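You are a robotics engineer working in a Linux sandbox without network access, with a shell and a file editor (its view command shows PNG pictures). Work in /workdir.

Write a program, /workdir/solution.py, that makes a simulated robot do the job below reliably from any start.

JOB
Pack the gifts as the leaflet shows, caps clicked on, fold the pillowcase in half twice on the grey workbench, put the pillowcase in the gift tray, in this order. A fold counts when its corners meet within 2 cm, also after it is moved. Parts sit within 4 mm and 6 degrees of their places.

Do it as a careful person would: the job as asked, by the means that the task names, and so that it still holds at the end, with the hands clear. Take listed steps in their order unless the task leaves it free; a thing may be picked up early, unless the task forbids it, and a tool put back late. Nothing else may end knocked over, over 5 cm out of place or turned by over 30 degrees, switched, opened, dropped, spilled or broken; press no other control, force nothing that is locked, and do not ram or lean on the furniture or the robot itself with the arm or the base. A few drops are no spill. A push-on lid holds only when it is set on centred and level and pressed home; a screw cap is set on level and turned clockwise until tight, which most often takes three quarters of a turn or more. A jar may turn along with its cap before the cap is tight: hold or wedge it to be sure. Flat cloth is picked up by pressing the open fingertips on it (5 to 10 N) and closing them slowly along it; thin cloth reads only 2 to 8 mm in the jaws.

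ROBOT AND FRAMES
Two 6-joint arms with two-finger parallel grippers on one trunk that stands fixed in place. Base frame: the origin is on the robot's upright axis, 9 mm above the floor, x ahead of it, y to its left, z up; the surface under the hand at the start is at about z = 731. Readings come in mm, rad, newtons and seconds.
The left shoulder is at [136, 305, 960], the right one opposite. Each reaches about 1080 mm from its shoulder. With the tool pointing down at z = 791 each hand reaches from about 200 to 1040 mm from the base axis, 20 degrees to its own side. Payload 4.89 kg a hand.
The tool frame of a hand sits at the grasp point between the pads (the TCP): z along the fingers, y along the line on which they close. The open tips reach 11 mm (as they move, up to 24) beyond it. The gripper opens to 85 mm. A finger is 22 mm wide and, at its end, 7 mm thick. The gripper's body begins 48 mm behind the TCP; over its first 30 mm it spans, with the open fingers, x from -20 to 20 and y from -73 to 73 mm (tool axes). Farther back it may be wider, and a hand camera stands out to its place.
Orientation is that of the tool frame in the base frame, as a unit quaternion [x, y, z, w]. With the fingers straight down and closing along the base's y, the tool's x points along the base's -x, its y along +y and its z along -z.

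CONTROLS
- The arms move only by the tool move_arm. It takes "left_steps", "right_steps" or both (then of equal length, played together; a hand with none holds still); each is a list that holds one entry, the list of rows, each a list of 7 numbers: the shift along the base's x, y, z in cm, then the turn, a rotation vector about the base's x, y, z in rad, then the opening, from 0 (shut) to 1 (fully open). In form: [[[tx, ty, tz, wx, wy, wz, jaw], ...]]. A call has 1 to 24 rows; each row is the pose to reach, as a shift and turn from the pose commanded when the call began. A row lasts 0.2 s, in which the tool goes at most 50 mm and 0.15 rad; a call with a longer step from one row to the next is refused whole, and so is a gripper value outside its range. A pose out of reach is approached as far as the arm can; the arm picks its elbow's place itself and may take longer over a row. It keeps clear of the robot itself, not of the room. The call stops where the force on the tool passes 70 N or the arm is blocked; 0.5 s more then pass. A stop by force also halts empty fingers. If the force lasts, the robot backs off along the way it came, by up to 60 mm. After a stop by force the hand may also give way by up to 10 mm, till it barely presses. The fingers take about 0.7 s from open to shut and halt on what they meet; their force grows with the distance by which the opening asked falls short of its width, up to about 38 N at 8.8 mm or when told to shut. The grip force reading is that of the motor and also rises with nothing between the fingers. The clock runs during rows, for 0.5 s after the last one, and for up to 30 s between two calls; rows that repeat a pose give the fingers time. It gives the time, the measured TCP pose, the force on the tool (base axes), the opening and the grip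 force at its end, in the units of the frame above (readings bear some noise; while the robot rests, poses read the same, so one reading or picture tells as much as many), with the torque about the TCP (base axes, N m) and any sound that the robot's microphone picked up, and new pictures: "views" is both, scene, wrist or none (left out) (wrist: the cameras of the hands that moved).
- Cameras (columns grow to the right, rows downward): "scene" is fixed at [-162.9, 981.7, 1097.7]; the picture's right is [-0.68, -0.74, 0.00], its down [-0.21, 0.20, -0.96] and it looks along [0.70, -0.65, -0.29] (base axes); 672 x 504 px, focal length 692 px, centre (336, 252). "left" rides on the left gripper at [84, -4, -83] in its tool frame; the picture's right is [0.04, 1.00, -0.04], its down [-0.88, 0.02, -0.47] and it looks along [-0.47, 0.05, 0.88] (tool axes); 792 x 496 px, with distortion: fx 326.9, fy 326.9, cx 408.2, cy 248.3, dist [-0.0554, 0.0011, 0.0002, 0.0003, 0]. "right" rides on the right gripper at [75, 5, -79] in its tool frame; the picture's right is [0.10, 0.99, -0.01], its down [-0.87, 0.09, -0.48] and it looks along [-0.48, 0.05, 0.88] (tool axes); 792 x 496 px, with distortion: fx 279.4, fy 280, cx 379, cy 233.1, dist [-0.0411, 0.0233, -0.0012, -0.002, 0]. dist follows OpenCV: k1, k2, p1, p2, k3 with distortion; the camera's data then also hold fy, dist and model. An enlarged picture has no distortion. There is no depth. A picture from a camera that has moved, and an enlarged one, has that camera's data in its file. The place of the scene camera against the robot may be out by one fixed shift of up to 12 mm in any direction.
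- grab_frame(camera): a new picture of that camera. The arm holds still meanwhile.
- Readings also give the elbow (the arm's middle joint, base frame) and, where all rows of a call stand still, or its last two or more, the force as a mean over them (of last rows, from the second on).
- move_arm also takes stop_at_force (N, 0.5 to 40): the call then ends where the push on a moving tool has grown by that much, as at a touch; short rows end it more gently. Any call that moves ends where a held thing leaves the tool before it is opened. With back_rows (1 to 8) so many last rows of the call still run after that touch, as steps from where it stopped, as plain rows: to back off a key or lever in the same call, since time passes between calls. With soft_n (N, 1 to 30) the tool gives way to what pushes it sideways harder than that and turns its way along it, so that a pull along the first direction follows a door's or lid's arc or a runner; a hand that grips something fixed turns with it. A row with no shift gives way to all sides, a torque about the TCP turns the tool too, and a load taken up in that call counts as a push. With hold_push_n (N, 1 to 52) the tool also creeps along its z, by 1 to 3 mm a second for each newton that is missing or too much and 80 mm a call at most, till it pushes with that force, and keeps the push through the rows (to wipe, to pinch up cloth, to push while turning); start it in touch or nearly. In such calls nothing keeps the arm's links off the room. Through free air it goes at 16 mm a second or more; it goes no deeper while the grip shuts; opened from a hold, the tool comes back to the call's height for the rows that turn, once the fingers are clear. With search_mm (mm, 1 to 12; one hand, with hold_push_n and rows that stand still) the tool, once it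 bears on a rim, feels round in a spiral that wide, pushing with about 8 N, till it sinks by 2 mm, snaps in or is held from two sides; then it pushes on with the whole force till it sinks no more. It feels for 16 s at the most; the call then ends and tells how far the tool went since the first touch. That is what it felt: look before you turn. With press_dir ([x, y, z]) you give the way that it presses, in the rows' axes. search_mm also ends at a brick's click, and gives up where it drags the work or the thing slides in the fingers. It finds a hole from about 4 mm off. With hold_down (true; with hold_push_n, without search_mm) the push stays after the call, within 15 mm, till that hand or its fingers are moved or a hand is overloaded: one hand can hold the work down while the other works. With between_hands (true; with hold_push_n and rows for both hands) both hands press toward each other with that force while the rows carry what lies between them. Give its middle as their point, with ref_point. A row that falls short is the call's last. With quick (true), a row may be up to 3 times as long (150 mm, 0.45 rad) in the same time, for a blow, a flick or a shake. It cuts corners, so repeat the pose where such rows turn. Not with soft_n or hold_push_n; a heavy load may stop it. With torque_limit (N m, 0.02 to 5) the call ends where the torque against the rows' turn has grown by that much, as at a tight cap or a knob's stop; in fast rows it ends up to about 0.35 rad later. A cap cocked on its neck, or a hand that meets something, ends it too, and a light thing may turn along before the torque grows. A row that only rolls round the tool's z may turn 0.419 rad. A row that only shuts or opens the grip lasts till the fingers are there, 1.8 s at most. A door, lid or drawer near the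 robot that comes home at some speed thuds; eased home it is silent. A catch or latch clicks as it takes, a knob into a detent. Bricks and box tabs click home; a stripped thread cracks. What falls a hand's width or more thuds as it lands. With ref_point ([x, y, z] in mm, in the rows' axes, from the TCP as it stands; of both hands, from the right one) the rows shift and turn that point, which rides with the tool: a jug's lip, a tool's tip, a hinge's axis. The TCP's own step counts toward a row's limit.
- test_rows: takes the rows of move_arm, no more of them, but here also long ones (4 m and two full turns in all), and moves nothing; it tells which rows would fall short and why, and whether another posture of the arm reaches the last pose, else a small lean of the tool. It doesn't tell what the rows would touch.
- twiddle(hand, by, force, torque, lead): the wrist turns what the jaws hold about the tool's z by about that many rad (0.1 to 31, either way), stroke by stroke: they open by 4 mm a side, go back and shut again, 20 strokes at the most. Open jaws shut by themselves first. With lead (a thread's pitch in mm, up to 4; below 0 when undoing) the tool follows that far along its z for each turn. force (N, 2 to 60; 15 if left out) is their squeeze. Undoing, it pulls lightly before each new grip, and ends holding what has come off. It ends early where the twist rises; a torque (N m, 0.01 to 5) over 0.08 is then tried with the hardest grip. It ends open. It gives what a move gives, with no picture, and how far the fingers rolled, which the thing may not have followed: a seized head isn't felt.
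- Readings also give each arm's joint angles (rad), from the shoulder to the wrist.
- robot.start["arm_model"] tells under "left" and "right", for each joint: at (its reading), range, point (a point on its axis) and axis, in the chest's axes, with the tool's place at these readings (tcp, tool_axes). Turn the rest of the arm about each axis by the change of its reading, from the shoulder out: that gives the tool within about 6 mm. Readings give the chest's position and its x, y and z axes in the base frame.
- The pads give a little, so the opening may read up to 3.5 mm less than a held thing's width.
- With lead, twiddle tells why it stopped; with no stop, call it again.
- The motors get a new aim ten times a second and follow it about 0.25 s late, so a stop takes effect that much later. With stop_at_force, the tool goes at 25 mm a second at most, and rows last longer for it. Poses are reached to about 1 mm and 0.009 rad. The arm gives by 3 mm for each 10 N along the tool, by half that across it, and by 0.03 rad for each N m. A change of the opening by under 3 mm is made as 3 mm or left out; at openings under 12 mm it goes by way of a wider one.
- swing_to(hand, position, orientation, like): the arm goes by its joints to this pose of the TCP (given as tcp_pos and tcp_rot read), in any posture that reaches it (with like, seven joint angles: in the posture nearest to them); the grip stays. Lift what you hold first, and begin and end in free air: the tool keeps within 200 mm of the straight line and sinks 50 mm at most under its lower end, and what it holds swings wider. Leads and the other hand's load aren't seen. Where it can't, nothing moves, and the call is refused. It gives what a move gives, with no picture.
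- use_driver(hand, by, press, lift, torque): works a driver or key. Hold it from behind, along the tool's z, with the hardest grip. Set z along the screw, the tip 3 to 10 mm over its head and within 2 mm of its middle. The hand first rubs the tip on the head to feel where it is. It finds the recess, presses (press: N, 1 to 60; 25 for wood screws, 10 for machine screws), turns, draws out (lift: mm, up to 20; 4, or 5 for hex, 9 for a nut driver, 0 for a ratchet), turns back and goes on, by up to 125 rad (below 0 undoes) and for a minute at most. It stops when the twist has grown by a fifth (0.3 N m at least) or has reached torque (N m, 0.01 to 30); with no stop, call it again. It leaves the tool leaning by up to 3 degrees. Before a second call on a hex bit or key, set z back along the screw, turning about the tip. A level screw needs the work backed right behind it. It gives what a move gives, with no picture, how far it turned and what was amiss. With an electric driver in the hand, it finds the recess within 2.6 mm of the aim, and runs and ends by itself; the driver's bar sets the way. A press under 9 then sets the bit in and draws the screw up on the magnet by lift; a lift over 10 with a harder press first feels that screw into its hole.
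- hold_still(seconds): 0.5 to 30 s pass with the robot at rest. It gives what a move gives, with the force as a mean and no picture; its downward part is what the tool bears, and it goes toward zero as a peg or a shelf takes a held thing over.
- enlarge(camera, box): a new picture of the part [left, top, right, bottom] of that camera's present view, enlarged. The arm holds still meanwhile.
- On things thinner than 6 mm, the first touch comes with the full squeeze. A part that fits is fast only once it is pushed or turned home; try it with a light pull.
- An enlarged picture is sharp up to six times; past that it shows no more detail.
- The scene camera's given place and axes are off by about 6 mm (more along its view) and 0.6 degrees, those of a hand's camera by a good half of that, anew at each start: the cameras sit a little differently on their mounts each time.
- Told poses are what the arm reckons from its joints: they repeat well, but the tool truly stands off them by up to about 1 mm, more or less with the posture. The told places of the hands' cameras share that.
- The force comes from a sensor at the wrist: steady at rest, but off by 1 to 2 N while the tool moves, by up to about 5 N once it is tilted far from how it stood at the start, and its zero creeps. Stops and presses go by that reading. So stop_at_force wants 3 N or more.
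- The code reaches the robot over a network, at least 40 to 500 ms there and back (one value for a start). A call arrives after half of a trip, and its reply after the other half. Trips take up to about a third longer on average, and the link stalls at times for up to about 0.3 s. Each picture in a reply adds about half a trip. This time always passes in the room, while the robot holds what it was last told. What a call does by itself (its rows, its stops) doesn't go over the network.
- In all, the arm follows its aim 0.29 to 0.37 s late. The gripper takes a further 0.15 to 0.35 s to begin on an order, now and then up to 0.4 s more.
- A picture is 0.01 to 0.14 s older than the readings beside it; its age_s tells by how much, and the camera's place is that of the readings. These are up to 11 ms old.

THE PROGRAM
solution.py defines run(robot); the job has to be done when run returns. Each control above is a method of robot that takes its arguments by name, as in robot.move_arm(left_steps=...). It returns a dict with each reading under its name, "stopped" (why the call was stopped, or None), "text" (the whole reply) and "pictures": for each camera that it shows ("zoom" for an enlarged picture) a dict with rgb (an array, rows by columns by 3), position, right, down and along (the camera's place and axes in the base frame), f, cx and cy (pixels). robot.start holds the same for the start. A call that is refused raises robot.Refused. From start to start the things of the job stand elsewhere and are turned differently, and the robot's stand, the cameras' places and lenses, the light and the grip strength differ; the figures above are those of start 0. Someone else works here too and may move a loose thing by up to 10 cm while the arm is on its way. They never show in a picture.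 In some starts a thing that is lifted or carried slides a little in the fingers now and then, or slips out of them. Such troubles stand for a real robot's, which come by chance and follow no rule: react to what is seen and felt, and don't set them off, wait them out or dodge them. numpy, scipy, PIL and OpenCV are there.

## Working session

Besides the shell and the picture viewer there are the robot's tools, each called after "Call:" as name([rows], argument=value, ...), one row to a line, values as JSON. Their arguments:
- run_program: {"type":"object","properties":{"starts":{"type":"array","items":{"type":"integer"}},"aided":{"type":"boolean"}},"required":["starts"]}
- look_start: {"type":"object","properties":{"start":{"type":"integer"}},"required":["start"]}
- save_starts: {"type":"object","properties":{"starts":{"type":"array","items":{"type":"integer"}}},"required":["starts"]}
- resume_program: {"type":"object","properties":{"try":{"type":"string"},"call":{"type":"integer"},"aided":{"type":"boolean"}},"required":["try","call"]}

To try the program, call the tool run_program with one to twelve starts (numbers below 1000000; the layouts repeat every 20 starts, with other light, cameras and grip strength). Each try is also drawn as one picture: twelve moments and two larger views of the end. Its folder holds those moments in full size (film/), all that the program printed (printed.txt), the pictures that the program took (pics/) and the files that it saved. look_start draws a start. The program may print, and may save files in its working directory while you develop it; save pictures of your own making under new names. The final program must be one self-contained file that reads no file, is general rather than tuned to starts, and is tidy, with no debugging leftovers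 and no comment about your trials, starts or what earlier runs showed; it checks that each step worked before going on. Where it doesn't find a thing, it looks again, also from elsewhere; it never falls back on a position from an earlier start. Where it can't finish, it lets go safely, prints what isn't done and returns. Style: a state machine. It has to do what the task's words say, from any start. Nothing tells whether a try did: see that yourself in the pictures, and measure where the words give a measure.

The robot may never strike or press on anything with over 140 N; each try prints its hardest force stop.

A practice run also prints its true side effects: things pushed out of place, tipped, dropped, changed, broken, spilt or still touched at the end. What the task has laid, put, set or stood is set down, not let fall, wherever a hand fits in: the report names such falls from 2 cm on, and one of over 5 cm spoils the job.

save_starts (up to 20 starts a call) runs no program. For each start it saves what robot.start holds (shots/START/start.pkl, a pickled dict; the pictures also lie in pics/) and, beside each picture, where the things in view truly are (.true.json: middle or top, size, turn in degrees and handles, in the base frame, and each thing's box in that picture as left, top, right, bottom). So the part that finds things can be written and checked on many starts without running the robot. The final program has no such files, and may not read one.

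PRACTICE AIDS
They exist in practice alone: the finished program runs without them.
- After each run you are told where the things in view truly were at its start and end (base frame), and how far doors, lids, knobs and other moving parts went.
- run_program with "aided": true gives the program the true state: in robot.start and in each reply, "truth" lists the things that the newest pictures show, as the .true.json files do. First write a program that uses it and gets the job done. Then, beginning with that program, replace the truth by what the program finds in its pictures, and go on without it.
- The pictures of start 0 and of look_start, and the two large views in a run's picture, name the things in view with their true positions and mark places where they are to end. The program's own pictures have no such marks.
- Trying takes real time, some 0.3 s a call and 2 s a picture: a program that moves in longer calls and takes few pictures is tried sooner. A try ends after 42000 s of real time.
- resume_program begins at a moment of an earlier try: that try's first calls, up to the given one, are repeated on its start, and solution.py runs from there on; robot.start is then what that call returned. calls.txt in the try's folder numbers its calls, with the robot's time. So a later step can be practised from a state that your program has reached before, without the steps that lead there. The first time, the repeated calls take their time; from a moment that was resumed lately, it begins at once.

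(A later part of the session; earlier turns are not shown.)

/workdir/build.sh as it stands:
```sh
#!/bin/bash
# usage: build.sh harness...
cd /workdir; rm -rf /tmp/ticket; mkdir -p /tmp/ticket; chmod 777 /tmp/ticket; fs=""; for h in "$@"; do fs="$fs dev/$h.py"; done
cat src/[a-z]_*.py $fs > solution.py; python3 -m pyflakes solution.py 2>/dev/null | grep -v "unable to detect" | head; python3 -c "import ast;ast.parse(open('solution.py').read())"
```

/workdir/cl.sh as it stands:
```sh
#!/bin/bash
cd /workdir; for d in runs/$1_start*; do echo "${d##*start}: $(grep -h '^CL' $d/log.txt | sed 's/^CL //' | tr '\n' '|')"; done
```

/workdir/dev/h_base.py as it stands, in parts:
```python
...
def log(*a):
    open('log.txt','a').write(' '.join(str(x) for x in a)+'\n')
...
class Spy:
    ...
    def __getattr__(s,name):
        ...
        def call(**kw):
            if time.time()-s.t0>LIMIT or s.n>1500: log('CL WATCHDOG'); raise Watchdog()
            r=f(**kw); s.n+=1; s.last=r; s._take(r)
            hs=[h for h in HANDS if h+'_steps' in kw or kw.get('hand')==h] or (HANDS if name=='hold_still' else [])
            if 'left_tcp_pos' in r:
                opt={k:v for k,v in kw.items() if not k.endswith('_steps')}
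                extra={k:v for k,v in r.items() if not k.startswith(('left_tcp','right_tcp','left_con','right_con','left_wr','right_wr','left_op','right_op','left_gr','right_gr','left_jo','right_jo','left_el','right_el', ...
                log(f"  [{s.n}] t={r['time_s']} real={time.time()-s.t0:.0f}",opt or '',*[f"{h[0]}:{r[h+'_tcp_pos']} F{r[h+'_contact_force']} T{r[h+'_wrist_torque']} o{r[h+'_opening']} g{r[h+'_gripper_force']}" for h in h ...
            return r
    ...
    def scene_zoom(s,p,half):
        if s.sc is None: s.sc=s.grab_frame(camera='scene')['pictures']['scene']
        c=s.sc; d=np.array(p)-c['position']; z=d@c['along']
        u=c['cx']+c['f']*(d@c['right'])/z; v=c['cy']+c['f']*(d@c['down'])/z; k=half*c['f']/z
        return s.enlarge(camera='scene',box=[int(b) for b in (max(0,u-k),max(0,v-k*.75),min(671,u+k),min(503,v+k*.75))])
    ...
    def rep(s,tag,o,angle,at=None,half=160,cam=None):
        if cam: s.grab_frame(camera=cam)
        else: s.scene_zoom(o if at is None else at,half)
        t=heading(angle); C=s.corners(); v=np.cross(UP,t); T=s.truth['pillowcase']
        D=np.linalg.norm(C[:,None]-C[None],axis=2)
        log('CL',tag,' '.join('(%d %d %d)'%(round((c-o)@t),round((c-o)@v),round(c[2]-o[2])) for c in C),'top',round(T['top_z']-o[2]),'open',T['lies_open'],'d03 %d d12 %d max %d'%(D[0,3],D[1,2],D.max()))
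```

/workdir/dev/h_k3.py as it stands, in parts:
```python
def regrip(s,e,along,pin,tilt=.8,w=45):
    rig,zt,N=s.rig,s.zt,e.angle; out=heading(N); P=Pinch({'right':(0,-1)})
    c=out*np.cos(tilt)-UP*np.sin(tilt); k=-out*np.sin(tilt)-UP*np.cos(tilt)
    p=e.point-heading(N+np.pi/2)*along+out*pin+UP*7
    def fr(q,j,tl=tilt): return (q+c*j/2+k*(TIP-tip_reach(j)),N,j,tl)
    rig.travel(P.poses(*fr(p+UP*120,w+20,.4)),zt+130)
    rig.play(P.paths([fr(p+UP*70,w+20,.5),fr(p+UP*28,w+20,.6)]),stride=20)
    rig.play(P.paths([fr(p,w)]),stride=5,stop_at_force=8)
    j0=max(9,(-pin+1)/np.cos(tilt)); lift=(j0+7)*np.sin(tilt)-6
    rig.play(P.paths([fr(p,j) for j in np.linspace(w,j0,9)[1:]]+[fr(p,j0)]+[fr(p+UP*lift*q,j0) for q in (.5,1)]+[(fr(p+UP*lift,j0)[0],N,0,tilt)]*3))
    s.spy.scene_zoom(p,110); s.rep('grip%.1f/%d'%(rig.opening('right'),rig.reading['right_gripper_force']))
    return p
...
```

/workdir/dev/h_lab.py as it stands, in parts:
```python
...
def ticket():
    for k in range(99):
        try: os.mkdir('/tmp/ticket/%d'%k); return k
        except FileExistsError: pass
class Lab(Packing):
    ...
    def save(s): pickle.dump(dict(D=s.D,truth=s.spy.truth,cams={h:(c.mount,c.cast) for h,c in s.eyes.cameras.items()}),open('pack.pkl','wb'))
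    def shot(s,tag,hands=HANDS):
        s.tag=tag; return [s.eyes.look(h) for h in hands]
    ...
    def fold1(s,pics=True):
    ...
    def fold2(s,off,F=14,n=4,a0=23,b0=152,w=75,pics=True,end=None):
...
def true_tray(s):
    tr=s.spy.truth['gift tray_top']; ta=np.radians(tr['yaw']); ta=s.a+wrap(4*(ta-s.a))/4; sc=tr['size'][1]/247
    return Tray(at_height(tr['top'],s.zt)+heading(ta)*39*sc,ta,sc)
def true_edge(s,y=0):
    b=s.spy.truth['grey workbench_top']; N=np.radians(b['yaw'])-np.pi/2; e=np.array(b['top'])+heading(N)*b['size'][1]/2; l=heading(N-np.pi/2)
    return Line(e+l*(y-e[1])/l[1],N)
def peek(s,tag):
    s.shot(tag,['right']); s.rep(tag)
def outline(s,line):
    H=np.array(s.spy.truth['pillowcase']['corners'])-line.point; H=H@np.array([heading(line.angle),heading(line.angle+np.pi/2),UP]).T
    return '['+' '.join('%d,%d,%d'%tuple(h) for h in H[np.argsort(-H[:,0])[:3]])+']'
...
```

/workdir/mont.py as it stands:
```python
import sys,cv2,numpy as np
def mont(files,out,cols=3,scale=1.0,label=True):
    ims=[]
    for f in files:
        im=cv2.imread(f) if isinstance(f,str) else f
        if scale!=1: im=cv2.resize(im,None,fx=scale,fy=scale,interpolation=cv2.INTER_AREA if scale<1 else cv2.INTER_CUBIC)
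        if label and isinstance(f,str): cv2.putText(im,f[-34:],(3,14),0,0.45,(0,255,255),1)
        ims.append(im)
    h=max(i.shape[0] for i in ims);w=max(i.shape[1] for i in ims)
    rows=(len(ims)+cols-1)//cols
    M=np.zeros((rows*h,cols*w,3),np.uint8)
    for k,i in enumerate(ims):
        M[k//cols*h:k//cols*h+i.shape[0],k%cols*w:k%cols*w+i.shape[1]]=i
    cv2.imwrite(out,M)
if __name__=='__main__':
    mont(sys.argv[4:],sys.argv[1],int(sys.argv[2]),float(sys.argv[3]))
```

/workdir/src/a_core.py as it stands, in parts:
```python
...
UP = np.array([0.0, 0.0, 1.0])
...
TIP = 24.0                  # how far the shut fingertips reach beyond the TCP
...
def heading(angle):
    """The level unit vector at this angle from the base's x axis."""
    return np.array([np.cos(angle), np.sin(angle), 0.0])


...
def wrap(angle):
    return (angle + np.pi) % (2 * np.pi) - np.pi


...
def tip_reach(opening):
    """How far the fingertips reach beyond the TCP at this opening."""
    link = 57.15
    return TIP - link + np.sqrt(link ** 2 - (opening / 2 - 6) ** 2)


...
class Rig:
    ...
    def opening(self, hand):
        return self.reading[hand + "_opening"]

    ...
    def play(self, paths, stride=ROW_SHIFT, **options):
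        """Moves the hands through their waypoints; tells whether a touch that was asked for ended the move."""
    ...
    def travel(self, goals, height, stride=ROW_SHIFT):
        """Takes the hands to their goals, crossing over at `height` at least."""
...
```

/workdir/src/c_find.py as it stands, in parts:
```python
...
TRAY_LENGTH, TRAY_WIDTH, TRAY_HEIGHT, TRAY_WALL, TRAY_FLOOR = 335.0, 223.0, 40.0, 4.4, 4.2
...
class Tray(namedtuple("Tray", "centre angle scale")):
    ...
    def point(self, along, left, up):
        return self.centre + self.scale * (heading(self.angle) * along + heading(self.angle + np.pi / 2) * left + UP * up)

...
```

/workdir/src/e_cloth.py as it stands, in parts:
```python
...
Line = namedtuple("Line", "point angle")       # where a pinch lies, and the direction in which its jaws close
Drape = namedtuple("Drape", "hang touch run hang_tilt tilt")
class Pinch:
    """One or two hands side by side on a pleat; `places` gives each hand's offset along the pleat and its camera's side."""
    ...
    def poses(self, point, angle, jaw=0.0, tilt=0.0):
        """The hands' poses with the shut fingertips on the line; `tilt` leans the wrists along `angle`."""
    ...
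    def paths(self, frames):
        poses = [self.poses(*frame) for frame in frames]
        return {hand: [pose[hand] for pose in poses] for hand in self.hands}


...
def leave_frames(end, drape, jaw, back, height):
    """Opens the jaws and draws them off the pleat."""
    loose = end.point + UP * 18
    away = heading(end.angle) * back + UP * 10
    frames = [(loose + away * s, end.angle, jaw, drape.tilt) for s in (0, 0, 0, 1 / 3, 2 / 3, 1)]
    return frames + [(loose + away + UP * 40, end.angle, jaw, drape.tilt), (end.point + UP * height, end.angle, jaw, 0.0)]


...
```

Call:
run_program(starts=[1,2,3,4,5,6,7,9,10,12,16,18], aided=true)

```text
start 1: the program ran to its end; ended at 95 s after 34 calls; force stops 0; side effects: none; picture: runs/036_start1/film.png
truly, at the start (base frame, mm): pillow mist bottle middle [639.0, 324.0, 788.0], turned 152.0 degrees; sleep balm jar middle [489.0, 311.0, 761.0], turned -63.0 degrees; lavender oil bottle middle [625.0, 209.0, 777.0], turned -41.0 degrees; white spray cap middle [753.0, 229.0, 753.0], turned 15.0 degrees; balm lid middle [709.0, 295.0, 747.0], turned -1.0 degrees; pillowcase middle [638.0, -65.0, 732.0], its own corners [[434.0, 94.0, 732.0], [431.0, -208.0, 732.0], [833.0, -218.0, 733.0], [837.0, 84.0, 732.0]], 100% lying open; grey workbench top [812.0, -96.0, 731.0], turned -90.0 degrees; gift tray top [579.0, -430.0, 735.0], turned -90.0 degrees; small gift board middle [622.0, 269.0, 735.0], turned -110.0 degrees; gift tray middle [616.0, -430.0, 750.0], turned -90.0 degrees; gift set leaflet middle [1009.0, -68.0, 858.0], turned -85.0 degrees
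truly, at the end (base frame, mm): pillow mist bottle middle [639.0, 324.0, 788.0], turned 152.0 degrees; sleep balm jar middle [489.0, 311.0, 761.0], turned -63.0 degrees; lavender oil bottle middle [625.0, 209.0, 777.0], turned -41.0 degrees; white spray cap middle [753.0, 229.0, 753.0], turned 15.0 degrees; balm lid middle [709.0, 295.0, 747.0], turned -1.0 degrees; pillowcase middle [601.0, -442.0, 750.0], its own corners [[668.0, -368.0, 737.0], [663.0, -370.0, 736.0], [613.0, -386.0, 741.0], [666.0, -378.0, 739.0]], 17% lying open; grey workbench top [812.0, -96.0, 731.0], turned -90.0 degrees; gift tray top [579.0, -430.0, 735.0], turned -90.0 degrees; gift tray middle [616.0, -430.0, 750.0], turned -90.0 degrees

start 2: the program ran to its end; ended at 99 s after 34 calls; force stops 0; side effects: none; picture: runs/036_start2/film.png
truly, at the start (base frame, mm): pillow mist bottle middle [635.0, 298.0, 797.0], turned -36.0 degrees; sleep balm jar middle [423.0, 363.0, 765.0], turned 90.0 degrees; lavender oil bottle middle [471.0, 255.0, 786.0], turned 107.0 degrees; white spray cap middle [612.0, 198.0, 761.0], turned 61.0 degrees; balm lid middle [395.0, 218.0, 755.0], turned -38.0 degrees; pillowcase middle [519.0, -63.0, 740.0], its own corners [[335.0, 120.0, 740.0], [295.0, -179.0, 740.0], [694.0, -237.0, 741.0], [734.0, 61.0, 740.0]], 100% lying open; grey workbench top [688.0, -114.0, 739.0], turned -97.0 degrees; gift tray top [415.0, -418.0, 743.0], turned -97.0 degrees; gift set leaflet middle [905.0, -176.0, 870.0], turned -117.0 degrees; small gift board middle [497.0, 267.0, 743.0], turned -97.0 degrees; gift tray middle [453.0, -423.0, 758.0], turned -97.0 degrees
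truly, at the end (base frame, mm): pillow mist bottle middle [635.0, 298.0, 797.0], turned -36.0 degrees; sleep balm jar middle [423.0, 363.0, 765.0], turned 90.0 degrees; lavender oil bottle middle [471.0, 255.0, 786.0], turned 107.0 degrees; white spray cap middle [612.0, 198.0, 761.0], turned 61.0 degrees; balm lid middle [395.0, 218.0, 755.0], turned -38.0 degrees; pillowcase middle [419.0, -436.0, 758.0], its own corners [[484.0, -363.0, 744.0], [477.0, -364.0, 744.0], [431.0, -366.0, 744.0], [490.0, -372.0, 745.0]], 17% lying open; grey workbench top [688.0, -114.0, 739.0], turned -97.0 degrees; gift tray top [415.0, -418.0, 743.0], turned -97.0 degrees; gift tray middle [453.0, -423.0, 758.0], turned -97.0 degrees; small gift board middle [497.0, 267.0, 743.0], turned -97.0 degrees

start 3: the program ran to its end; ended at 84 s after 25 calls; force stops 0; side effects: gt case is still touched; picture: runs/036_start3/film.png
truly, at the start (base frame, mm): pillow mist bottle middle [657.0, 317.0, 798.0], turned -26.0 degrees; sleep balm jar middle [437.0, 303.0, 767.0], turned 163.0 degrees; lavender oil bottle middle [507.0, 359.0, 786.0], turned -45.0 degrees; white spray cap middle [639.0, 359.0, 758.0], turned -110.0 degrees; balm lid middle [490.0, 230.0, 752.0], turned 162.0 degrees; pillowcase middle [558.0, -12.0, 737.0], its own corners [[353.0, 146.0, 737.0], [351.0, -156.0, 737.0], [754.0, -163.0, 738.0], [756.0, 138.0, 737.0]], 100% lying open; grey workbench top [732.0, -41.0, 736.0], turned -90.0 degrees; gift tray top [497.0, -377.0, 740.0], turned -90.0 degrees; small gift board middle [562.0, 317.0, 740.0], turned -63.0 degrees; gift tray middle [539.0, -377.0, 757.0], turned -90.0 degrees
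truly, at the end (base frame, mm): pillow mist bottle middle [657.0, 317.0, 798.0], turned -26.0 degrees; sleep balm jar middle [437.0, 303.0, 767.0], turned 163.0 degrees; lavender oil bottle middle [507.0, 359.0, 786.0], turned -45.0 degrees; white spray cap middle [639.0, 359.0, 758.0], turned -110.0 degrees; balm lid middle [490.0, 230.0, 752.0], turned 162.0 degrees; pillowcase middle [375.0, 13.0, 744.0], its own corners [[445.0, -83.0, 739.0], [437.0, -84.0, 738.0], [429.0, -92.0, 737.0], [433.0, -82.0, 742.0]], 24% lying open; grey workbench top [732.0, -41.0, 736.0], turned -90.0 degrees; gift tray top [497.0, -377.0, 740.0], turned -90.0 degrees; small gift board middle [562.0, 317.0, 740.0], turned -63.0 degrees; gift tray middle [539.0, -377.0, 757.0], turned -90.0 degrees

start 4: the program ran to its end; ended at 101 s after 38 calls; force stops 0; side effects: none; picture: runs/036_start4/film.png
truly, at the start (base frame, mm): pillow mist bottle middle [480.0, 418.0, 795.0], turned -55.0 degrees; sleep balm jar middle [420.0, 324.0, 759.0], turned -165.0 degrees; lavender oil bottle middle [671.0, 408.0, 784.0], turned -78.0 degrees; white spray cap middle [567.0, 419.0, 759.0], turned 160.0 degrees; balm lid middle [593.0, 349.0, 754.0], turned -82.0 degrees; pillowcase middle [576.0, 43.0, 738.0], its own corners [[369.0, 198.0, 739.0], [372.0, -104.0, 739.0], [774.0, -105.0, 740.0], [772.0, 196.0, 739.0]], 100% lying open; grey workbench top [751.0, 16.0, 738.0], turned -89.0 degrees; gift tray top [525.0, -323.0, 742.0], turned -89.0 degrees; gift tray middle [562.0, -323.0, 757.0], turned -89.0 degrees; small gift board middle [555.0, 390.0, 742.0], turned -106.0 degrees; gift set leaflet middle [945.0, 4.0, 875.0], turned -80.0 degrees
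truly, at the end (base frame, mm): pillow mist bottle middle [480.0, 418.0, 795.0], turned -55.0 degrees; sleep balm jar middle [420.0, 324.0, 759.0], turned -165.0 degrees; lavender oil bottle middle [671.0, 408.0, 784.0], turned -78.0 degrees; white spray cap middle [567.0, 419.0, 759.0], turned 160.0 degrees; balm lid middle [593.0, 349.0, 754.0], turned -82.0 degrees; pillowcase middle [542.0, -315.0, 759.0], its own corners [[588.0, -231.0, 743.0], [599.0, -234.0, 742.0], [599.0, -261.0, 742.0], [592.0, -241.0, 746.0]], 18% lying open; grey workbench top [751.0, 16.0, 738.0], turned -89.0 degrees; gift tray top [525.0, -323.0, 742.0], turned -89.0 degrees; gift tray middle [562.0, -323.0, 757.0], turned -89.0 degrees; small gift board middle [555.0, 390.0, 742.0], turned -106.0 degrees

start 5: the program ran to its end; ended at 102 s after 33 calls; force stops 0; side effects: none; picture: runs/036_start5/film.png
truly, at the start (base frame, mm): pillow mist bottle middle [761.0, 227.0, 813.0], turned 27.0 degrees; sleep balm jar middle [575.0, 310.0, 781.0], turned -104.0 degrees; lavender oil bottle middle [538.0, 277.0, 800.0], turned -2.0 degrees; white spray cap middle [668.0, 425.0, 762.0], turned -10.0 degrees; balm lid middle [750.0, 346.0, 765.0], turned -46.0 degrees; pillowcase middle [643.0, -9.0, 749.0], its own corners [[462.0, 176.0, 749.0], [418.0, -122.0, 749.0], [815.0, -187.0, 751.0], [860.0, 111.0, 749.0]], 100% lying open; grey workbench top [811.0, -63.0, 748.0], turned -98.0 degrees; gift tray top [529.0, -362.0, 753.0], turned -98.0 degrees; small gift board middle [652.0, 311.0, 752.0], turned -101.0 degrees; gift tray middle [572.0, -368.0, 770.0], turned -98.0 degrees
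truly, at the end (base frame, mm): pillow mist bottle middle [761.0, 227.0, 813.0], turned 27.0 degrees; sleep balm jar middle [575.0, 310.0, 781.0], turned -104.0 degrees; lavender oil bottle middle [538.0, 277.0, 800.0], turned -2.0 degrees; white spray cap middle [668.0, 425.0, 762.0], turned -10.0 degrees; balm lid middle [750.0, 346.0, 765.0], turned -46.0 degrees; pillowcase middle [541.0, -335.0, 768.0], its own corners [[608.0, -272.0, 753.0], [594.0, -285.0, 754.0], [586.0, -282.0, 753.0], [628.0, -302.0, 753.0]], 17% lying open; grey workbench top [811.0, -63.0, 748.0], turned -98.0 degrees; gift tray top [529.0, -362.0, 753.0], turned -98.0 degrees; gift tray middle [572.0, -368.0, 770.0], turned -98.0 degrees

start 6: the program ran to its end; ended at 90 s after 25 calls; force stops 0; side effects: gt case is still touched; picture: runs/036_start6/film.png
truly, at the start (base frame, mm): pillow mist bottle middle [679.0, 155.0, 793.0], turned 26.0 degrees; sleep balm jar middle [639.0, 266.0, 762.0], turned -31.0 degrees; lavender oil bottle middle [582.0, 194.0, 780.0], turned 156.0 degrees; white spray cap middle [729.0, 132.0, 753.0], turned -175.0 degrees; balm lid middle [526.0, 215.0, 747.0], turned 77.0 degrees; pillowcase middle [600.0, -94.0, 731.0], its own corners [[430.0, 100.0, 731.0], [369.0, -195.0, 731.0], [763.0, -281.0, 733.0], [824.0, 14.0, 731.0]], 100% lying open; grey workbench top [765.0, -158.0, 731.0], turned -101.0 degrees; gift tray top [468.0, -440.0, 735.0], turned -101.0 degrees; small gift board middle [647.0, 223.0, 734.0], turned -106.0 degrees; gift tray middle [509.0, -449.0, 752.0], turned -101.0 degrees; gift set leaflet middle [978.0, -246.0, 859.0], turned -117.0 degrees
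truly, at the end (base frame, mm): pillow mist bottle middle [679.0, 155.0, 793.0], turned 26.0 degrees; sleep balm jar middle [639.0, 266.0, 762.0], turned -31.0 degrees; lavender oil bottle middle [582.0, 194.0, 780.0], turned 156.0 degrees; white spray cap middle [729.0, 132.0, 753.0], turned -175.0 degrees; balm lid middle [526.0, 215.0, 747.0], turned 77.0 degrees; pillowcase middle [434.0, 3.0, 738.0], its own corners [[490.0, -105.0, 733.0], [480.0, -101.0, 732.0], [473.0, -107.0, 731.0], [475.0, -98.0, 736.0]], 24% lying open; grey workbench top [765.0, -158.0, 731.0], turned -101.0 degrees; small gift board middle [647.0, 223.0, 734.0], turned -106.0 degrees

start 7: the program ran to its end; ended at 101 s after 34 calls; force stops 0; side effects: none; picture: runs/036_start7/film.png
truly, at the start (base frame, mm): pillow mist bottle middle [569.0, 178.0, 799.0], turned -91.0 degrees; sleep balm jar middle [641.0, 262.0, 775.0], turned 179.0 degrees; lavender oil bottle middle [754.0, 289.0, 793.0], turned 111.0 degrees; white spray cap middle [703.0, 269.0, 766.0], turned -61.0 degrees; balm lid middle [818.0, 185.0, 759.0], turned -177.0 degrees; pillowcase middle [695.0, -99.0, 744.0], its own corners [[519.0, 90.0, 744.0], [468.0, -207.0, 744.0], [864.0, -280.0, 745.0], [915.0, 17.0, 744.0]], 100% lying open; grey workbench top [862.0, -156.0, 743.0], turned -99.0 degrees; gift tray top [575.0, -449.0, 747.0], turned -99.0 degrees; small gift board middle [769.0, 232.0, 747.0], turned -91.0 degrees; gift tray middle [617.0, -456.0, 764.0], turned -99.0 degrees
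truly, at the end (base frame, mm): pillow mist bottle middle [569.0, 178.0, 799.0], turned -91.0 degrees; sleep balm jar middle [641.0, 262.0, 775.0], turned 179.0 degrees; lavender oil bottle middle [754.0, 289.0, 793.0], turned 111.0 degrees; white spray cap middle [703.0, 269.0, 766.0], turned -61.0 degrees; balm lid middle [818.0, 185.0, 759.0], turned -177.0 degrees; pillowcase middle [584.0, -434.0, 755.0], its own corners [[683.0, -378.0, 751.0], [687.0, -386.0, 750.0], [692.0, -390.0, 748.0], [681.0, -386.0, 755.0]], 25% lying open; grey workbench top [862.0, -156.0, 743.0], turned -99.0 degrees; gift tray top [575.0, -449.0, 747.0], turned -99.0 degrees; gift tray middle [617.0, -456.0, 764.0], turned -99.0 degrees

start 9: the program ran to its end; ended at 94 s after 34 calls; force stops 0; side effects: none; picture: runs/036_start9/film.png
truly, at the start (base frame, mm): pillow mist bottle middle [771.0, 96.0, 799.0], turned 62.0 degrees; sleep balm jar middle [652.0, 238.0, 776.0], turned 154.0 degrees; lavender oil bottle middle [814.0, 312.0, 760.0], turned 167.0 degrees; white spray cap middle [843.0, 134.0, 767.0], turned 100.0 degrees; balm lid middle [687.0, 149.0, 760.0], turned 57.0 degrees; pillowcase middle [689.0, -140.0, 745.0], its own corners [[530.0, 64.0, 745.0], [453.0, -227.0, 745.0], [841.0, -335.0, 746.0], [918.0, -44.0, 745.0]], 100% lying open; grey workbench top [850.0, -212.0, 744.0], turned -104.0 degrees; gift tray top [538.0, -478.0, 748.0], turned -104.0 degrees; gift tray middle [578.0, -488.0, 765.0], turned -104.0 degrees; small gift board middle [749.0, 192.0, 748.0], turned -104.0 degrees
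truly, at the end (base frame, mm): pillow mist bottle middle [771.0, 96.0, 799.0], turned 62.0 degrees; sleep balm jar middle [652.0, 238.0, 776.0], turned 154.0 degrees; lavender oil bottle middle [814.0, 312.0, 760.0], turned 167.0 degrees; white spray cap middle [843.0, 134.0, 767.0], turned 100.0 degrees; balm lid middle [687.0, 149.0, 760.0], turned 57.0 degrees; pillowcase middle [544.0, -467.0, 755.0], its own corners [[660.0, -430.0, 753.0], [650.0, -423.0, 751.0], [655.0, -426.0, 749.0], [657.0, -441.0, 757.0]], 26% lying open; grey workbench top [850.0, -212.0, 744.0], turned -104.0 degrees; gift tray top [538.0, -478.0, 748.0], turned -104.0 degrees; gift tray middle [578.0, -488.0, 765.0], turned -104.0 degrees

start 10: the program ran to its end; ended at 75 s after 25 calls; force stops 0; side effects: gt case is still touched; picture: runs/036_start10/film.png
truly, at the start (base frame, mm): pillow mist bottle middle [697.0, 281.0, 799.0], turned 156.0 degrees; sleep balm jar middle [488.0, 337.0, 768.0], turned 90.0 degrees; lavender oil bottle middle [733.0, 214.0, 787.0], turned -3.0 degrees; white spray cap middle [728.0, 346.0, 762.0], turned -174.0 degrees; balm lid middle [611.0, 272.0, 756.0], turned -81.0 degrees; pillowcase middle [609.0, -26.0, 741.0], its own corners [[428.0, 158.0, 741.0], [385.0, -140.0, 741.0], [783.0, -202.0, 743.0], [826.0, 96.0, 741.0]], 100% lying open; grey workbench top [778.0, -79.0, 740.0], turned -98.0 degrees; gift tray top [501.0, -380.0, 744.0], turned -98.0 degrees; small gift board middle [634.0, 313.0, 744.0], turned -109.0 degrees; gift tray middle [540.0, -385.0, 760.0], turned -98.0 degrees
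truly, at the end (base frame, mm): pillow mist bottle middle [697.0, 281.0, 799.0], turned 156.0 degrees; sleep balm jar middle [488.0, 337.0, 768.0], turned 90.0 degrees; lavender oil bottle middle [733.0, 214.0, 787.0], turned -3.0 degrees; white spray cap middle [728.0, 346.0, 762.0], turned -174.0 degrees; balm lid middle [611.0, 272.0, 756.0], turned -81.0 degrees; pillowcase middle [431.0, 7.0, 750.0], its own corners [[490.0, -95.0, 744.0], [486.0, -99.0, 742.0], [480.0, -101.0, 741.0], [476.0, -98.0, 747.0]], 25% lying open; grey workbench top [778.0, -79.0, 740.0], turned -98.0 degrees; small gift board middle [634.0, 313.0, 744.0], turned -109.0 degrees; gift tray middle [540.0, -385.0, 760.0], turned -98.0 degrees

start 12: the program ran to its end; ended at 77 s after 25 calls; force stops 0; side effects: gt case is still touched; picture: runs/036_start12/film.png
truly, at the start (base frame, mm): pillow mist bottle middle [539.0, 95.0, 803.0], turned -4.0 degrees; sleep balm jar middle [502.0, 199.0, 772.0], turned 177.0 degrees; lavender oil bottle middle [641.0, 201.0, 790.0], turned -66.0 degrees; white spray cap middle [751.0, 102.0, 763.0], turned -3.0 degrees; balm lid middle [798.0, 147.0, 756.0], turned -66.0 degrees; pillowcase middle [602.0, -167.0, 740.0], its own corners [[441.0, 35.0, 740.0], [367.0, -257.0, 740.0], [756.0, -361.0, 742.0], [830.0, -69.0, 740.0]], 100% lying open; grey workbench top [764.0, -238.0, 740.0], turned -104.0 degrees; gift tray top [453.0, -507.0, 744.0], turned -104.0 degrees; small gift board middle [649.0, 142.0, 744.0], turned -92.0 degrees; gift set leaflet middle [958.0, -319.0, 874.0], turned -104.0 degrees; gift tray middle [495.0, -517.0, 761.0], turned -104.0 degrees
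truly, at the end (base frame, mm): pillow mist bottle middle [539.0, 95.0, 803.0], turned -4.0 degrees; sleep balm jar middle [502.0, 199.0, 772.0], turned 177.0 degrees; lavender oil bottle middle [641.0, 201.0, 790.0], turned -66.0 degrees; white spray cap middle [751.0, 102.0, 763.0], turned -3.0 degrees; balm lid middle [798.0, 147.0, 756.0], turned -66.0 degrees; pillowcase middle [457.0, -2.0, 746.0], its own corners [[504.0, -111.0, 740.0], [497.0, -111.0, 740.0], [487.0, -115.0, 740.0], [494.0, -105.0, 746.0]], 25% lying open; grey workbench top [764.0, -238.0, 740.0], turned -104.0 degrees; gift tray top [453.0, -507.0, 744.0], turned -104.0 degrees; small gift board middle [649.0, 142.0, 744.0], turned -92.0 degrees

start 16: the program ran to its end; ended at 78 s after 25 calls; force stops 0; side effects: gt case is still touched; picture: runs/036_start16/film.png
truly, at the start (base frame, mm): pillow mist bottle middle [500.0, 292.0, 807.0], turned 131.0 degrees; sleep balm jar middle [496.0, 410.0, 771.0], turned -48.0 degrees; lavender oil bottle middle [802.0, 256.0, 764.0], turned 86.0 degrees; white spray cap middle [669.0, 210.0, 761.0], turned -8.0 degrees; balm lid middle [579.0, 331.0, 765.0], turned -3.0 degrees; pillowcase middle [607.0, -11.0, 750.0], its own corners [[432.0, 180.0, 750.0], [378.0, -117.0, 750.0], [774.0, -194.0, 751.0], [828.0, 102.0, 750.0]], 100% lying open; grey workbench top [773.0, -71.0, 749.0], turned -100.0 degrees; gift tray top [486.0, -361.0, 753.0], turned -100.0 degrees; small gift board middle [621.0, 310.0, 753.0], turned -92.0 degrees; gift tray middle [524.0, -367.0, 768.0], turned -100.0 degrees
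truly, at the end (base frame, mm): pillow mist bottle middle [500.0, 292.0, 807.0], turned 131.0 degrees; sleep balm jar middle [496.0, 410.0, 771.0], turned -48.0 degrees; lavender oil bottle middle [802.0, 256.0, 764.0], turned 86.0 degrees; white spray cap middle [669.0, 210.0, 761.0], turned -8.0 degrees; balm lid middle [579.0, 331.0, 765.0], turned -3.0 degrees; pillowcase middle [428.0, 4.0, 757.0], its own corners [[482.0, -102.0, 751.0], [475.0, -106.0, 750.0], [469.0, -109.0, 750.0], [469.0, -103.0, 757.0]], 25% lying open; grey workbench top [773.0, -71.0, 749.0], turned -100.0 degrees; gift tray top [486.0, -361.0, 753.0], turned -100.0 degrees; small gift board middle [621.0, 310.0, 753.0], turned -92.0 degrees; gift tray middle [524.0, -367.0, 768.0], turned -100.0 degrees

start 18: the program ran to its end; ended at 92 s after 33 calls; force stops 0; side effects: none; picture: runs/036_start18/film.png
truly, at the start (base frame, mm): pillow mist bottle middle [389.0, 251.0, 801.0], turned 31.0 degrees; sleep balm jar middle [364.0, 327.0, 769.0], turned -123.0 degrees; lavender oil bottle middle [548.0, 390.0, 788.0], turned -179.0 degrees; white spray cap middle [478.0, 266.0, 760.0], turned -170.0 degrees; balm lid middle [634.0, 281.0, 753.0], turned -6.0 degrees; pillowcase middle [545.0, 12.0, 737.0], its own corners [[338.0, 168.0, 737.0], [340.0, -134.0, 737.0], [743.0, -136.0, 739.0], [741.0, 165.0, 737.0]], 100% lying open; grey workbench top [720.0, -15.0, 737.0], turned -89.0 degrees; gift tray top [487.0, -354.0, 741.0], turned -89.0 degrees; small gift board middle [504.0, 322.0, 740.0], turned -82.0 degrees; gift tray middle [530.0, -353.0, 758.0], turned -89.0 degrees; gift set leaflet middle [911.0, -74.0, 878.0], turned -71.0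 degrees
truly, at the end (base frame, mm): pillow mist bottle middle [389.0, 251.0, 801.0], turned 31.0 degrees; sleep balm jar middle [364.0, 327.0, 769.0], turned -123.0 degrees; lavender oil bottle middle [548.0, 390.0, 788.0], turned -179.0 degrees; white spray cap middle [478.0, 266.0, 760.0], turned -170.0 degrees; balm lid middle [634.0, 281.0, 753.0], turned -6.0 degrees; pillowcase middle [491.0, -335.0, 757.0], its own corners [[507.0, -249.0, 742.0], [536.0, -271.0, 742.0], [542.0, -292.0, 742.0], [551.0, -261.0, 742.0]], 20% lying open; grey workbench top [720.0, -15.0, 737.0], turned -89.0 degrees; gift tray top [487.0, -354.0, 741.0], turned -89.0 degrees; gift tray middle [530.0, -353.0, 758.0], turned -89.0 degrees; small gift board middle [504.0, 322.0, 740.0], turned -82.0 degrees
```

```bash
cd /workdir && ./cl.sh 036; grep -h "short" runs/036*/log.txt | grep -o "{'[lr].*" | cut -c1-200 | sort | uniq -c | head
```

```text
1: 0.75 70 -6|pleat L-7 D3 j4/4 g41/7|f2[30,6,12 20,-184,23 -121,-191,1] 15,-2 7,3 0,8 z5 h33 a27 G18|grip5.9/24 17,-2 9,3 2,9 z5 h41 a25 G19|down 9,3 8,-3 -9,-50 z10 h49 a16 G57|tray 10,2 8,-3 -8,-53 z5 h56 a17 G58|
10: 0.55 90 -18|pleat L-4 D5 j4/3 g33/33|f2[36,7,1 20,-183,25 -118,1,3] 13,-4 8,-2 2,2 z7 h35 a27 G14|EXC Slipped('what was held slipped out of the fingers') 1721|
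12: 0.75 70 -12|pleat L-5 D7 j5/3 g21/21|f2[34,4,8 26,-180,17 -116,2,0] 11,3 4,5 -4,11 z6 h28 a27 G17|EXC Slipped('what was held slipped out of the fingers') 1721|
16: 0.75 90 -18|pleat L-5 D6 j6/10 g23/25|f2[37,4,13 17,-183,24 -119,1,2] 14,-3 7,2 2,7 z7 h33 a26 G15|EXC Slipped('what was held slipped out of the fingers') 1721|
18: 0.55 90 -12|pleat L-8 D4 j4/3 g8/24|f2[35,6,6 23,-179,14 -114,-189,0] 29,-12 -2,6 -4,11 z4 h37 a28 G41|grip13.3/24 27,-13 -1,6 -4,11 z5 h39 a25 G39|down 14,-34 -9,-11 -30,-7 z9 h67 a18 G52|tray 13,-44 -10,-15 -31,-10 z0 h57 a20 G55|
2: 0.75 90 -6|pleat L-2 D7 j5/4 g24/7|f2[34,6,7 25,-180,28 -119,-189,1] 14,-3 6,-2 1,4 z5 h34 a27 G15|grip3.9/23 14,-4 6,-3 1,4 z5 h35 a26 G15|down 8,-7 6,-15 2,-58 z2 h50 a16 G58|tray 8,-7 6,-14 -1,-59 z1 h49 a17 G59|
3: 0.55 70 -18|pleat L-1 D10 j5/4 g25/5|f2[36,3,8 23,-184,19 -120,2,3] 14,1 6,2 -3,10 z5 h29 a27 G19|EXC Slipped('what was held slipped out of the fingers') 1721|
4: 0.55 70 -6|miss|pleat L-4 D10 j4/3 g40/40|f2[33,7,7 11,-189,26 -119,1,3] 14,-1 5,4 0,11 z6 h32 a27 G19|grip3.2/39 15,-1 7,5 2,12 z6 h34 a25 G19|down 12,-4 9,7 -15,6 z6 h47 a17 G29|tray 10,-4 7,7 -20,7 z4 h51 a18 G32|
5: 0.55 90 -6|pleat L-3 D8 j7/4 g20/4|f2[38,4,-1 24,-185,20 -113,-192,1] 11,-2 7,1 -4,8 z5 h28 a26 G17|grip3.6/28 12,-1 8,2 -3,8 z5 h35 a25 G18|down 26,-21 13,-33 14,-41 z2 h57 a16 G44|tray 27,-24 12,-36 14,-44 z1 h49 a17 G47|
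6: 0.75 90 -12|pleat L-0 D13 j4/4 g39/7|f2[30,4,10 22,-169,27 -118,-190,0] 16,4 5,2 0,9 z5 h34 a26 G17|EXC Slipped('what was held slipped out of the fingers') 1721|
7: 0.55 70 -12|pleat L-4 D6 j4/4 g10/7|f2[38,6,2 21,-177,22 -116,2,3] 11,1 7,2 1,8 z6 h34 a27 G12|grip13.3/29 11,-1 6,1 0,8 z6 h37 a24 G14|down 7,1 0,6 -3,13 z7 h48 a23 G16|tray 8,1 1,6 -2,11 z7 h33 a25 G15|
9: 0.75 70 -18|pleat L-7 D4 j5/3 g6/25|f2[36,5,-1 20,-184,24 -108,10,1] 9,-3 6,2 1,7 z7 h36 a27 G14|grip7.2/12 12,-4 8,-2 5,5 z7 h41 a24 G14|down 10,0 15,-10 13,-4 z7 h49 a23 G19|tray 11,0 16,-11 14,-6 z8 h41 a26 G20|
```

```bash
cd /workdir && f(){ ls runs/036_start$1/pics/*zoom.png | tail -1;  ls runs/036_start$1/pics/*right.png | tail -2; }; python3 mont.py v/a.jpg 3 0.6 $(f 1) $(f 2) $(f 4) $(f 7) $(f 9); grep -A8 '^CL f2' runs/036_start10/log.txt | cut -c1-220;  grep -A12 '^CL f2' runs/036_start7/log.txt | cut -c1-220
```

```text
CL f2[36,7,1 20,-183,25 -118,1,3] 13,-4 8,-2 2,2 z7 h35 a27 G14
  [21] t=66.6 real=257  r:[371.8, 8.0, 872.8] F[0.3, -0.1, 0.3] T[-0.03, 0.09, 0.03] o64.8 g0.1  {"right joints allow a turn about the tool's z of": [0.698, -5.411]}
  [22] t=68.2 real=259  r:[371.9, 10.7, 867.1] F[0.3, -0.2, 0.5] T[-0.03, 0.12, 0.03] o64.8 g0.1  {"right joints allow a turn about the tool's z of": [0.524, -5.411]}
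  [23] t=70.2 real=261  r:[367.3, 11.2, 772.6] F[-0.2, 0.2, 0.6] T[-0.1, 0.11, 0.01] o64.8 g0.0  {"right joints allow a turn about the tool's z of": [0.524, -5.585]}
  [24] t=71.8 real=267 {'stop_at_force': 8} r:[374.8, 10.6, 753.5] F[0.0, -0.2, 0.6] T[-0.06, 0.11, 0.03] o45.0 g0.1  {"right joints allow a turn about the tool's z of": [0.524, -5.585]}
  [25] t=75.3 real=287  r:[384.6, 9.6, 773.4] F[0.6, -0.5, 2.3] T[-0.06, -0.01, 0.02] o3.7 g32.9 row 12 (right hand): the held thing left the tool; the commanded pose is now th {"right joints allow a turn about the tool'
CL EXC Slipped('what was held slipped out of the fingers') 1721
CL f2[38,6,2 21,-177,22 -116,2,3] 11,1 7,2 1,8 z6 h34 a27 G12
  [21] t=72.3 real=303  r:[459.0, -9.2, 875.8] F[1.9, -0.1, 0.9] T[0.0, 0.28, 0.01] o65.1 g0.1  {"right joints allow a turn about the tool's z of": [0.698, -5.236]}
  [22] t=74.0 real=304  r:[458.6, -8.2, 870.0] F[1.3, -0.1, 1.5] T[0.01, 0.23, 0.04] o65.1 g0.1  {"right joints allow a turn about the tool's z of": [0.524, -5.411]}
  [23] t=76.1 real=305  r:[454.0, -7.1, 775.6] F[2.0, 0.5, 0.2] T[-0.09, 0.28, -0.01] o65.1 g0.1  {"right joints allow a turn about the tool's z of": [0.524, -5.411]}
  [24] t=77.8 real=309 {'stop_at_force': 8} r:[461.5, -7.8, 756.8] F[1.5, 0.4, 1.2] T[-0.07, 0.24, 0.0] o45.1 g0.0  {"right joints allow a turn about the tool's z of": [0.524, -5.411]}
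  [25] t=82.8 real=335  r:[472.5, -9.5, 772.7] F[1.9, -0.1, 2.3] T[-0.07, 0.14, -0.04] o13.3 g29.9  {'left_mean force': [0.24, 0.16, -0.32], 'right_mean force': [2.06, -0.17, 2.19], "right joints allow a turn about the t
CL grip13.3/29 11,-1 6,1 0,8 z6 h37 a24 G14
  [27] t=88.9 real=371  r:[607.0, -333.0, 944.8] F[-0.5, 0.8, 0.3] T[-0.14, -0.06, -0.05] o13.3 g30.1  {"right joints allow a turn about the tool's z of": [2.967, -2.967]}
  [28] t=90.3 real=380  r:[613.3, -375.5, 943.6] F[-0.7, 0.3, 0.4] T[-0.09, -0.08, -0.06] o13.3 g29.7  {"right joints allow a turn about the tool's z of": [3.316, -2.793]}
  [29] t=93.6 real=403  r:[600.6, -455.5, 813.9] F[-0.4, 0.9, 0.5] T[-0.16, -0.06, -0.01] o13.3 g29.6  {"right joints allow a turn about the tool's z of": [3.316, -2.618]}
  [30] t=96.2 real=421 {'stop_at_force': 10} r:[596.1, -484.4, 782.7] F[-0.6, 1.0, 1.6] T[-0.05, -0.1, -0.05] o13.3 g29.9  {"right joints allow a turn about the tool's z of": [3.491, -2.443]}
CL down 7,1 0,6 -3,13 z7 h48 a23 G16
  [32] t=99.7 real=436  r:[597.7, -472.8, 972.0] F[0.6, 0.4, 0.0] T[-0.07, 0.08, -0.02] o28.1 g0.1  {"right joints allow a turn about the tool's z of": [3.142, -2.793]}
```

View /workdir/v/a.jpg

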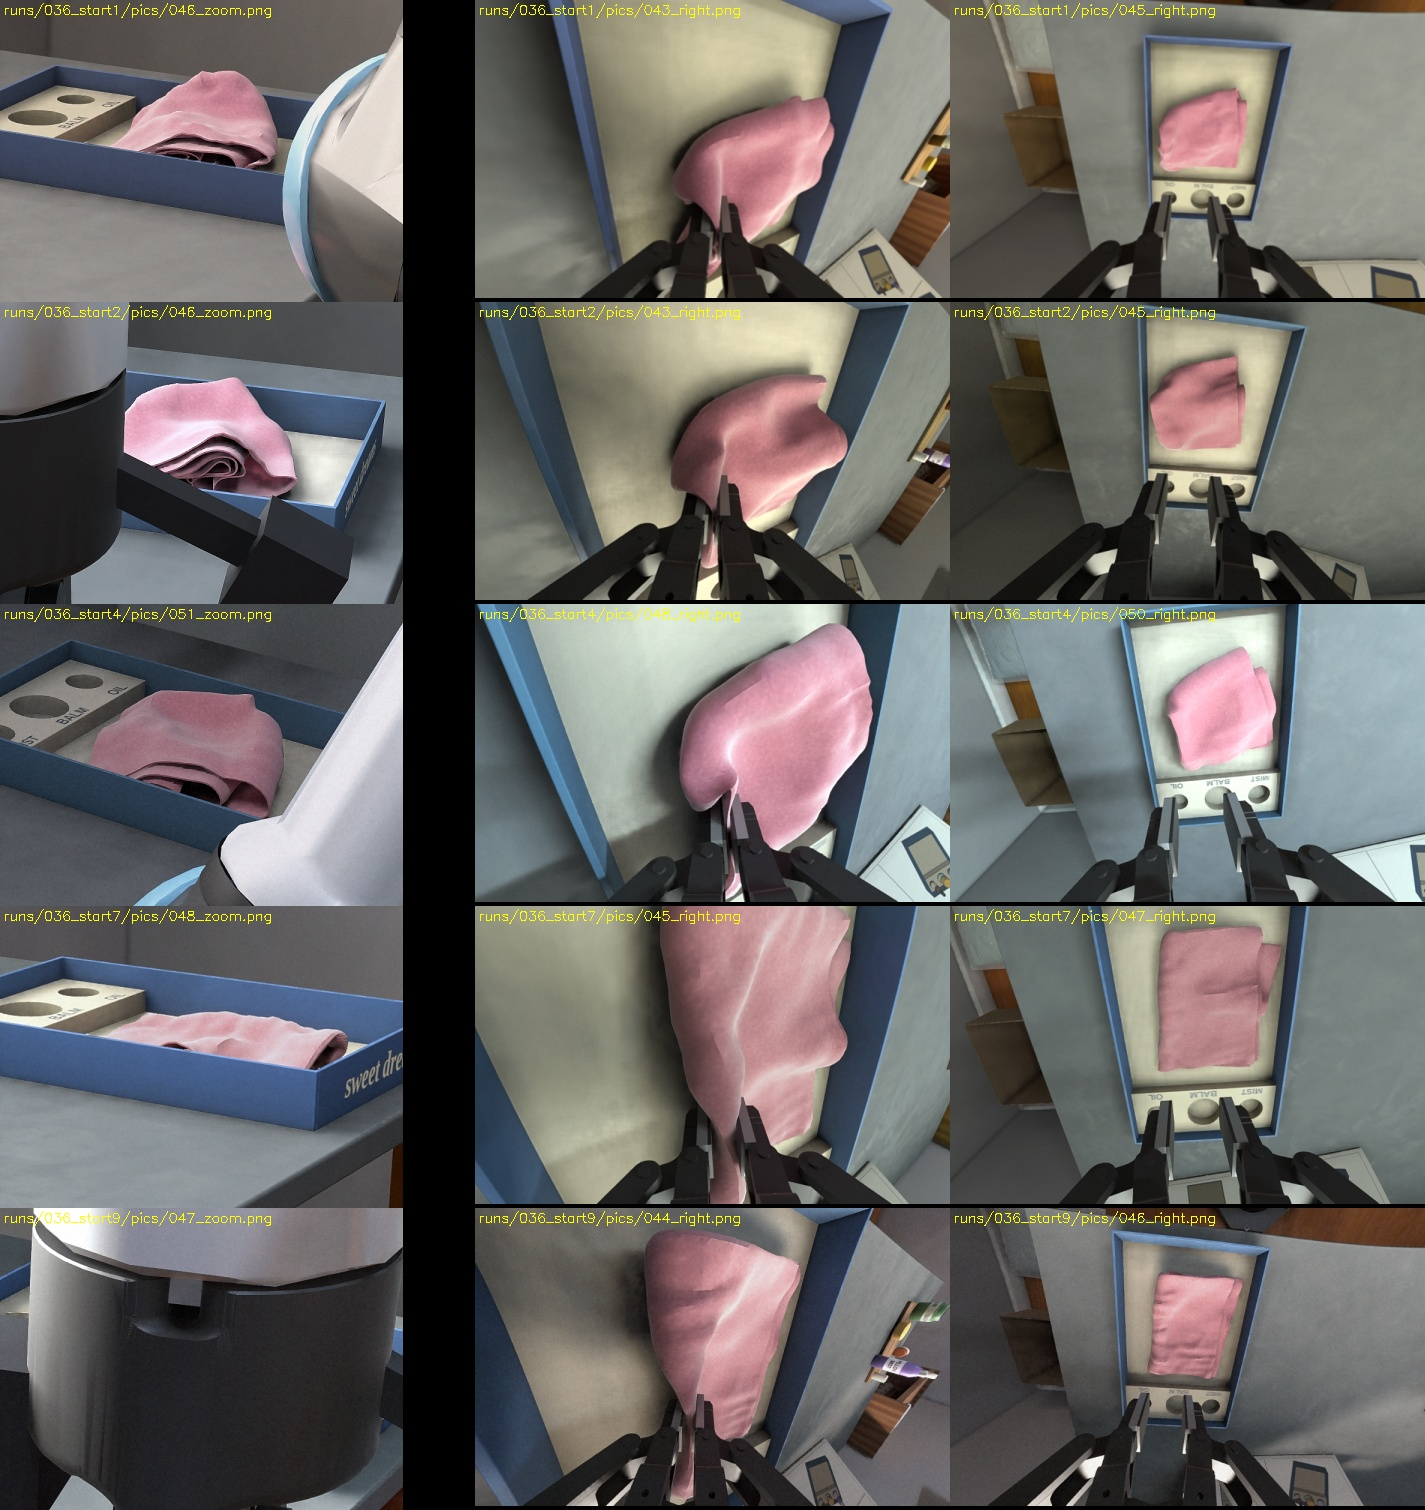

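```bash
cd /workdir && sed -i "s/'left_el','right_el',/'left_el','right_el','left_mean','right_mean','left joints','right joints',/" dev/h_base.py && cat > dev/h_k4.py <<'E'
P1=Pinch({'right':(0,-1)})
def tolerant(rig,frames,**kw):
    try: rig.play(P1.paths(frames),**kw)
    except Slipped: log('CL sl'); rig.play(P1.paths(frames[-1:]*2))
def regrip(s,e,along,style,tilt=.7,w=50,pin=-8):
    rig,zt,N=s.rig,s.zt,e.angle; out=heading(N); P=P1
    c=out*np.cos(tilt)-UP*np.sin(tilt); k=-out*np.sin(tilt)-UP*np.cos(tilt)
    o=e.point-heading(N+np.pi/2)*along; p=o+out*pin+UP*7
    def fr(q,j,tl=tilt,sd=1): return (q+sd*c*j/2+k*(TIP-tip_reach(j)),N,j,tl)
    rig.travel(P.poses(*fr(p+UP*100,w+20,.4)),zt+130)
    p0=p-out*16 if style=='drag' else p
    rig.play(P.paths([fr(p0+UP*60,w+20,.5),fr(p0+UP*28,w+20,.6)]),stride=20)
    if style=='scoop':
        q=o+out*3+UP*5
        rig.play(P.paths([fr(q+out*25-UP*35,80,sd=-1),fr(q-UP*30,80,sd=-1),fr(q,70,sd=-1)]),stride=6,stop_at_force=8)
        tolerant(rig,[fr(q,j,sd=-1) for j in np.linspace(70,8,11)[1:]]+[(fr(q,8,sd=-1)[0],N,0,tilt)]*3)
    else:
        rig.play(P.paths([fr(p0,w+10),fr(p,w)]),stride=5,stop_at_force=10)
        tolerant(rig,[fr(p,j) for j in np.linspace(w,13,9)[1:]]+[(fr(p,10)[0]+UP*4,N,8,tilt)]+[(fr(p,8)[0]+UP*6,N,0,tilt)]*3)
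    s.spy.scene_zoom(p,110); log('CL j%.0f/%d'%(rig.opening('right'),rig.reading['right_gripper_force']))
    return p
def carry(s,p,N,E,ht,lt,tilt=.5,H=185,run=110):
    rig=s.rig; out=heading(N); P=P1; o=heading(E.angle)
    beg=E.point-o*run+UP*H; top=p+UP*H-out*90; tn=wrap(E.angle-N)
    rig.play(P.paths([(p+UP*20-out*8,N,0,(.7+max(ht,0))/2),(p+UP*45-out*20,N,0,max(ht,0)),(p+UP*100-out*50,N,0,ht)]+[(top+(beg-top)*k,N+tn*k,0,ht) for k in np.linspace(0,1,5)]),stride=25); s.t+=tn
    s.shot('hang',['right'])
    low=E.point+UP*14
    fr=[(beg-UP*50+(low-beg+UP*50)*k,E.angle,0,lt+(tilt-lt)*k) for k in np.linspace(0,1,16)]
    rig.play(P.paths(fr[:12])); rig.play(P.paths(fr[12:]),stride=6,stop_at_force=10)
    rig.play(P.paths(leave_frames(E,Drape(0,0,0,tilt,tilt),28,25,170)))
    peek(s,'>')
def tray_line(s,along,dep=30):
    tr=true_tray(s); sc=tr.scale
    return Line(tr.point(-39,0,TRAY_FLOOR)+heading(tr.angle)*(97-along)+heading(tr.angle+np.pi/2)*(107*sc-18-146+dep),tr.angle-np.pi/2)
def run(robot):
    s=Lab(robot); rig=s.rig; i=ticket(); along=75
    e0,style=[(0,'pin'),(12,'pin'),(12,'scoop'),(0,'drag')][i%4]; ht,lt=[(.5,.5),(0,.2),(-.4,.2)][i//4]
    log('CL',e0,style,ht,lt)
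    try:
        s.fold1(False); e=true_edge(s,-80); end=e._replace(point=e.point+heading(e.angle)*e0)
        s.fold2(-2,pics=False,end=end); s.rep('f2')
        for k in range(2):
            p=regrip(s,e,along,style); carry(s,p,e.angle,e._replace(point=e.point-heading(e.angle)*10) if k==0 else tray_line(s,along,30+e0+16*(style=='drag')),ht,lt)
            if k==0: log('CL',outline(s,e)[:22])
    except Exception as e: log('CL EXC',repr(e)[:150],traceback.extract_tb(e.__traceback__)[1].lineno)
    finally: s.save()
E
./build.sh h_base h_lab h_k4
```

```text
(no output)
```

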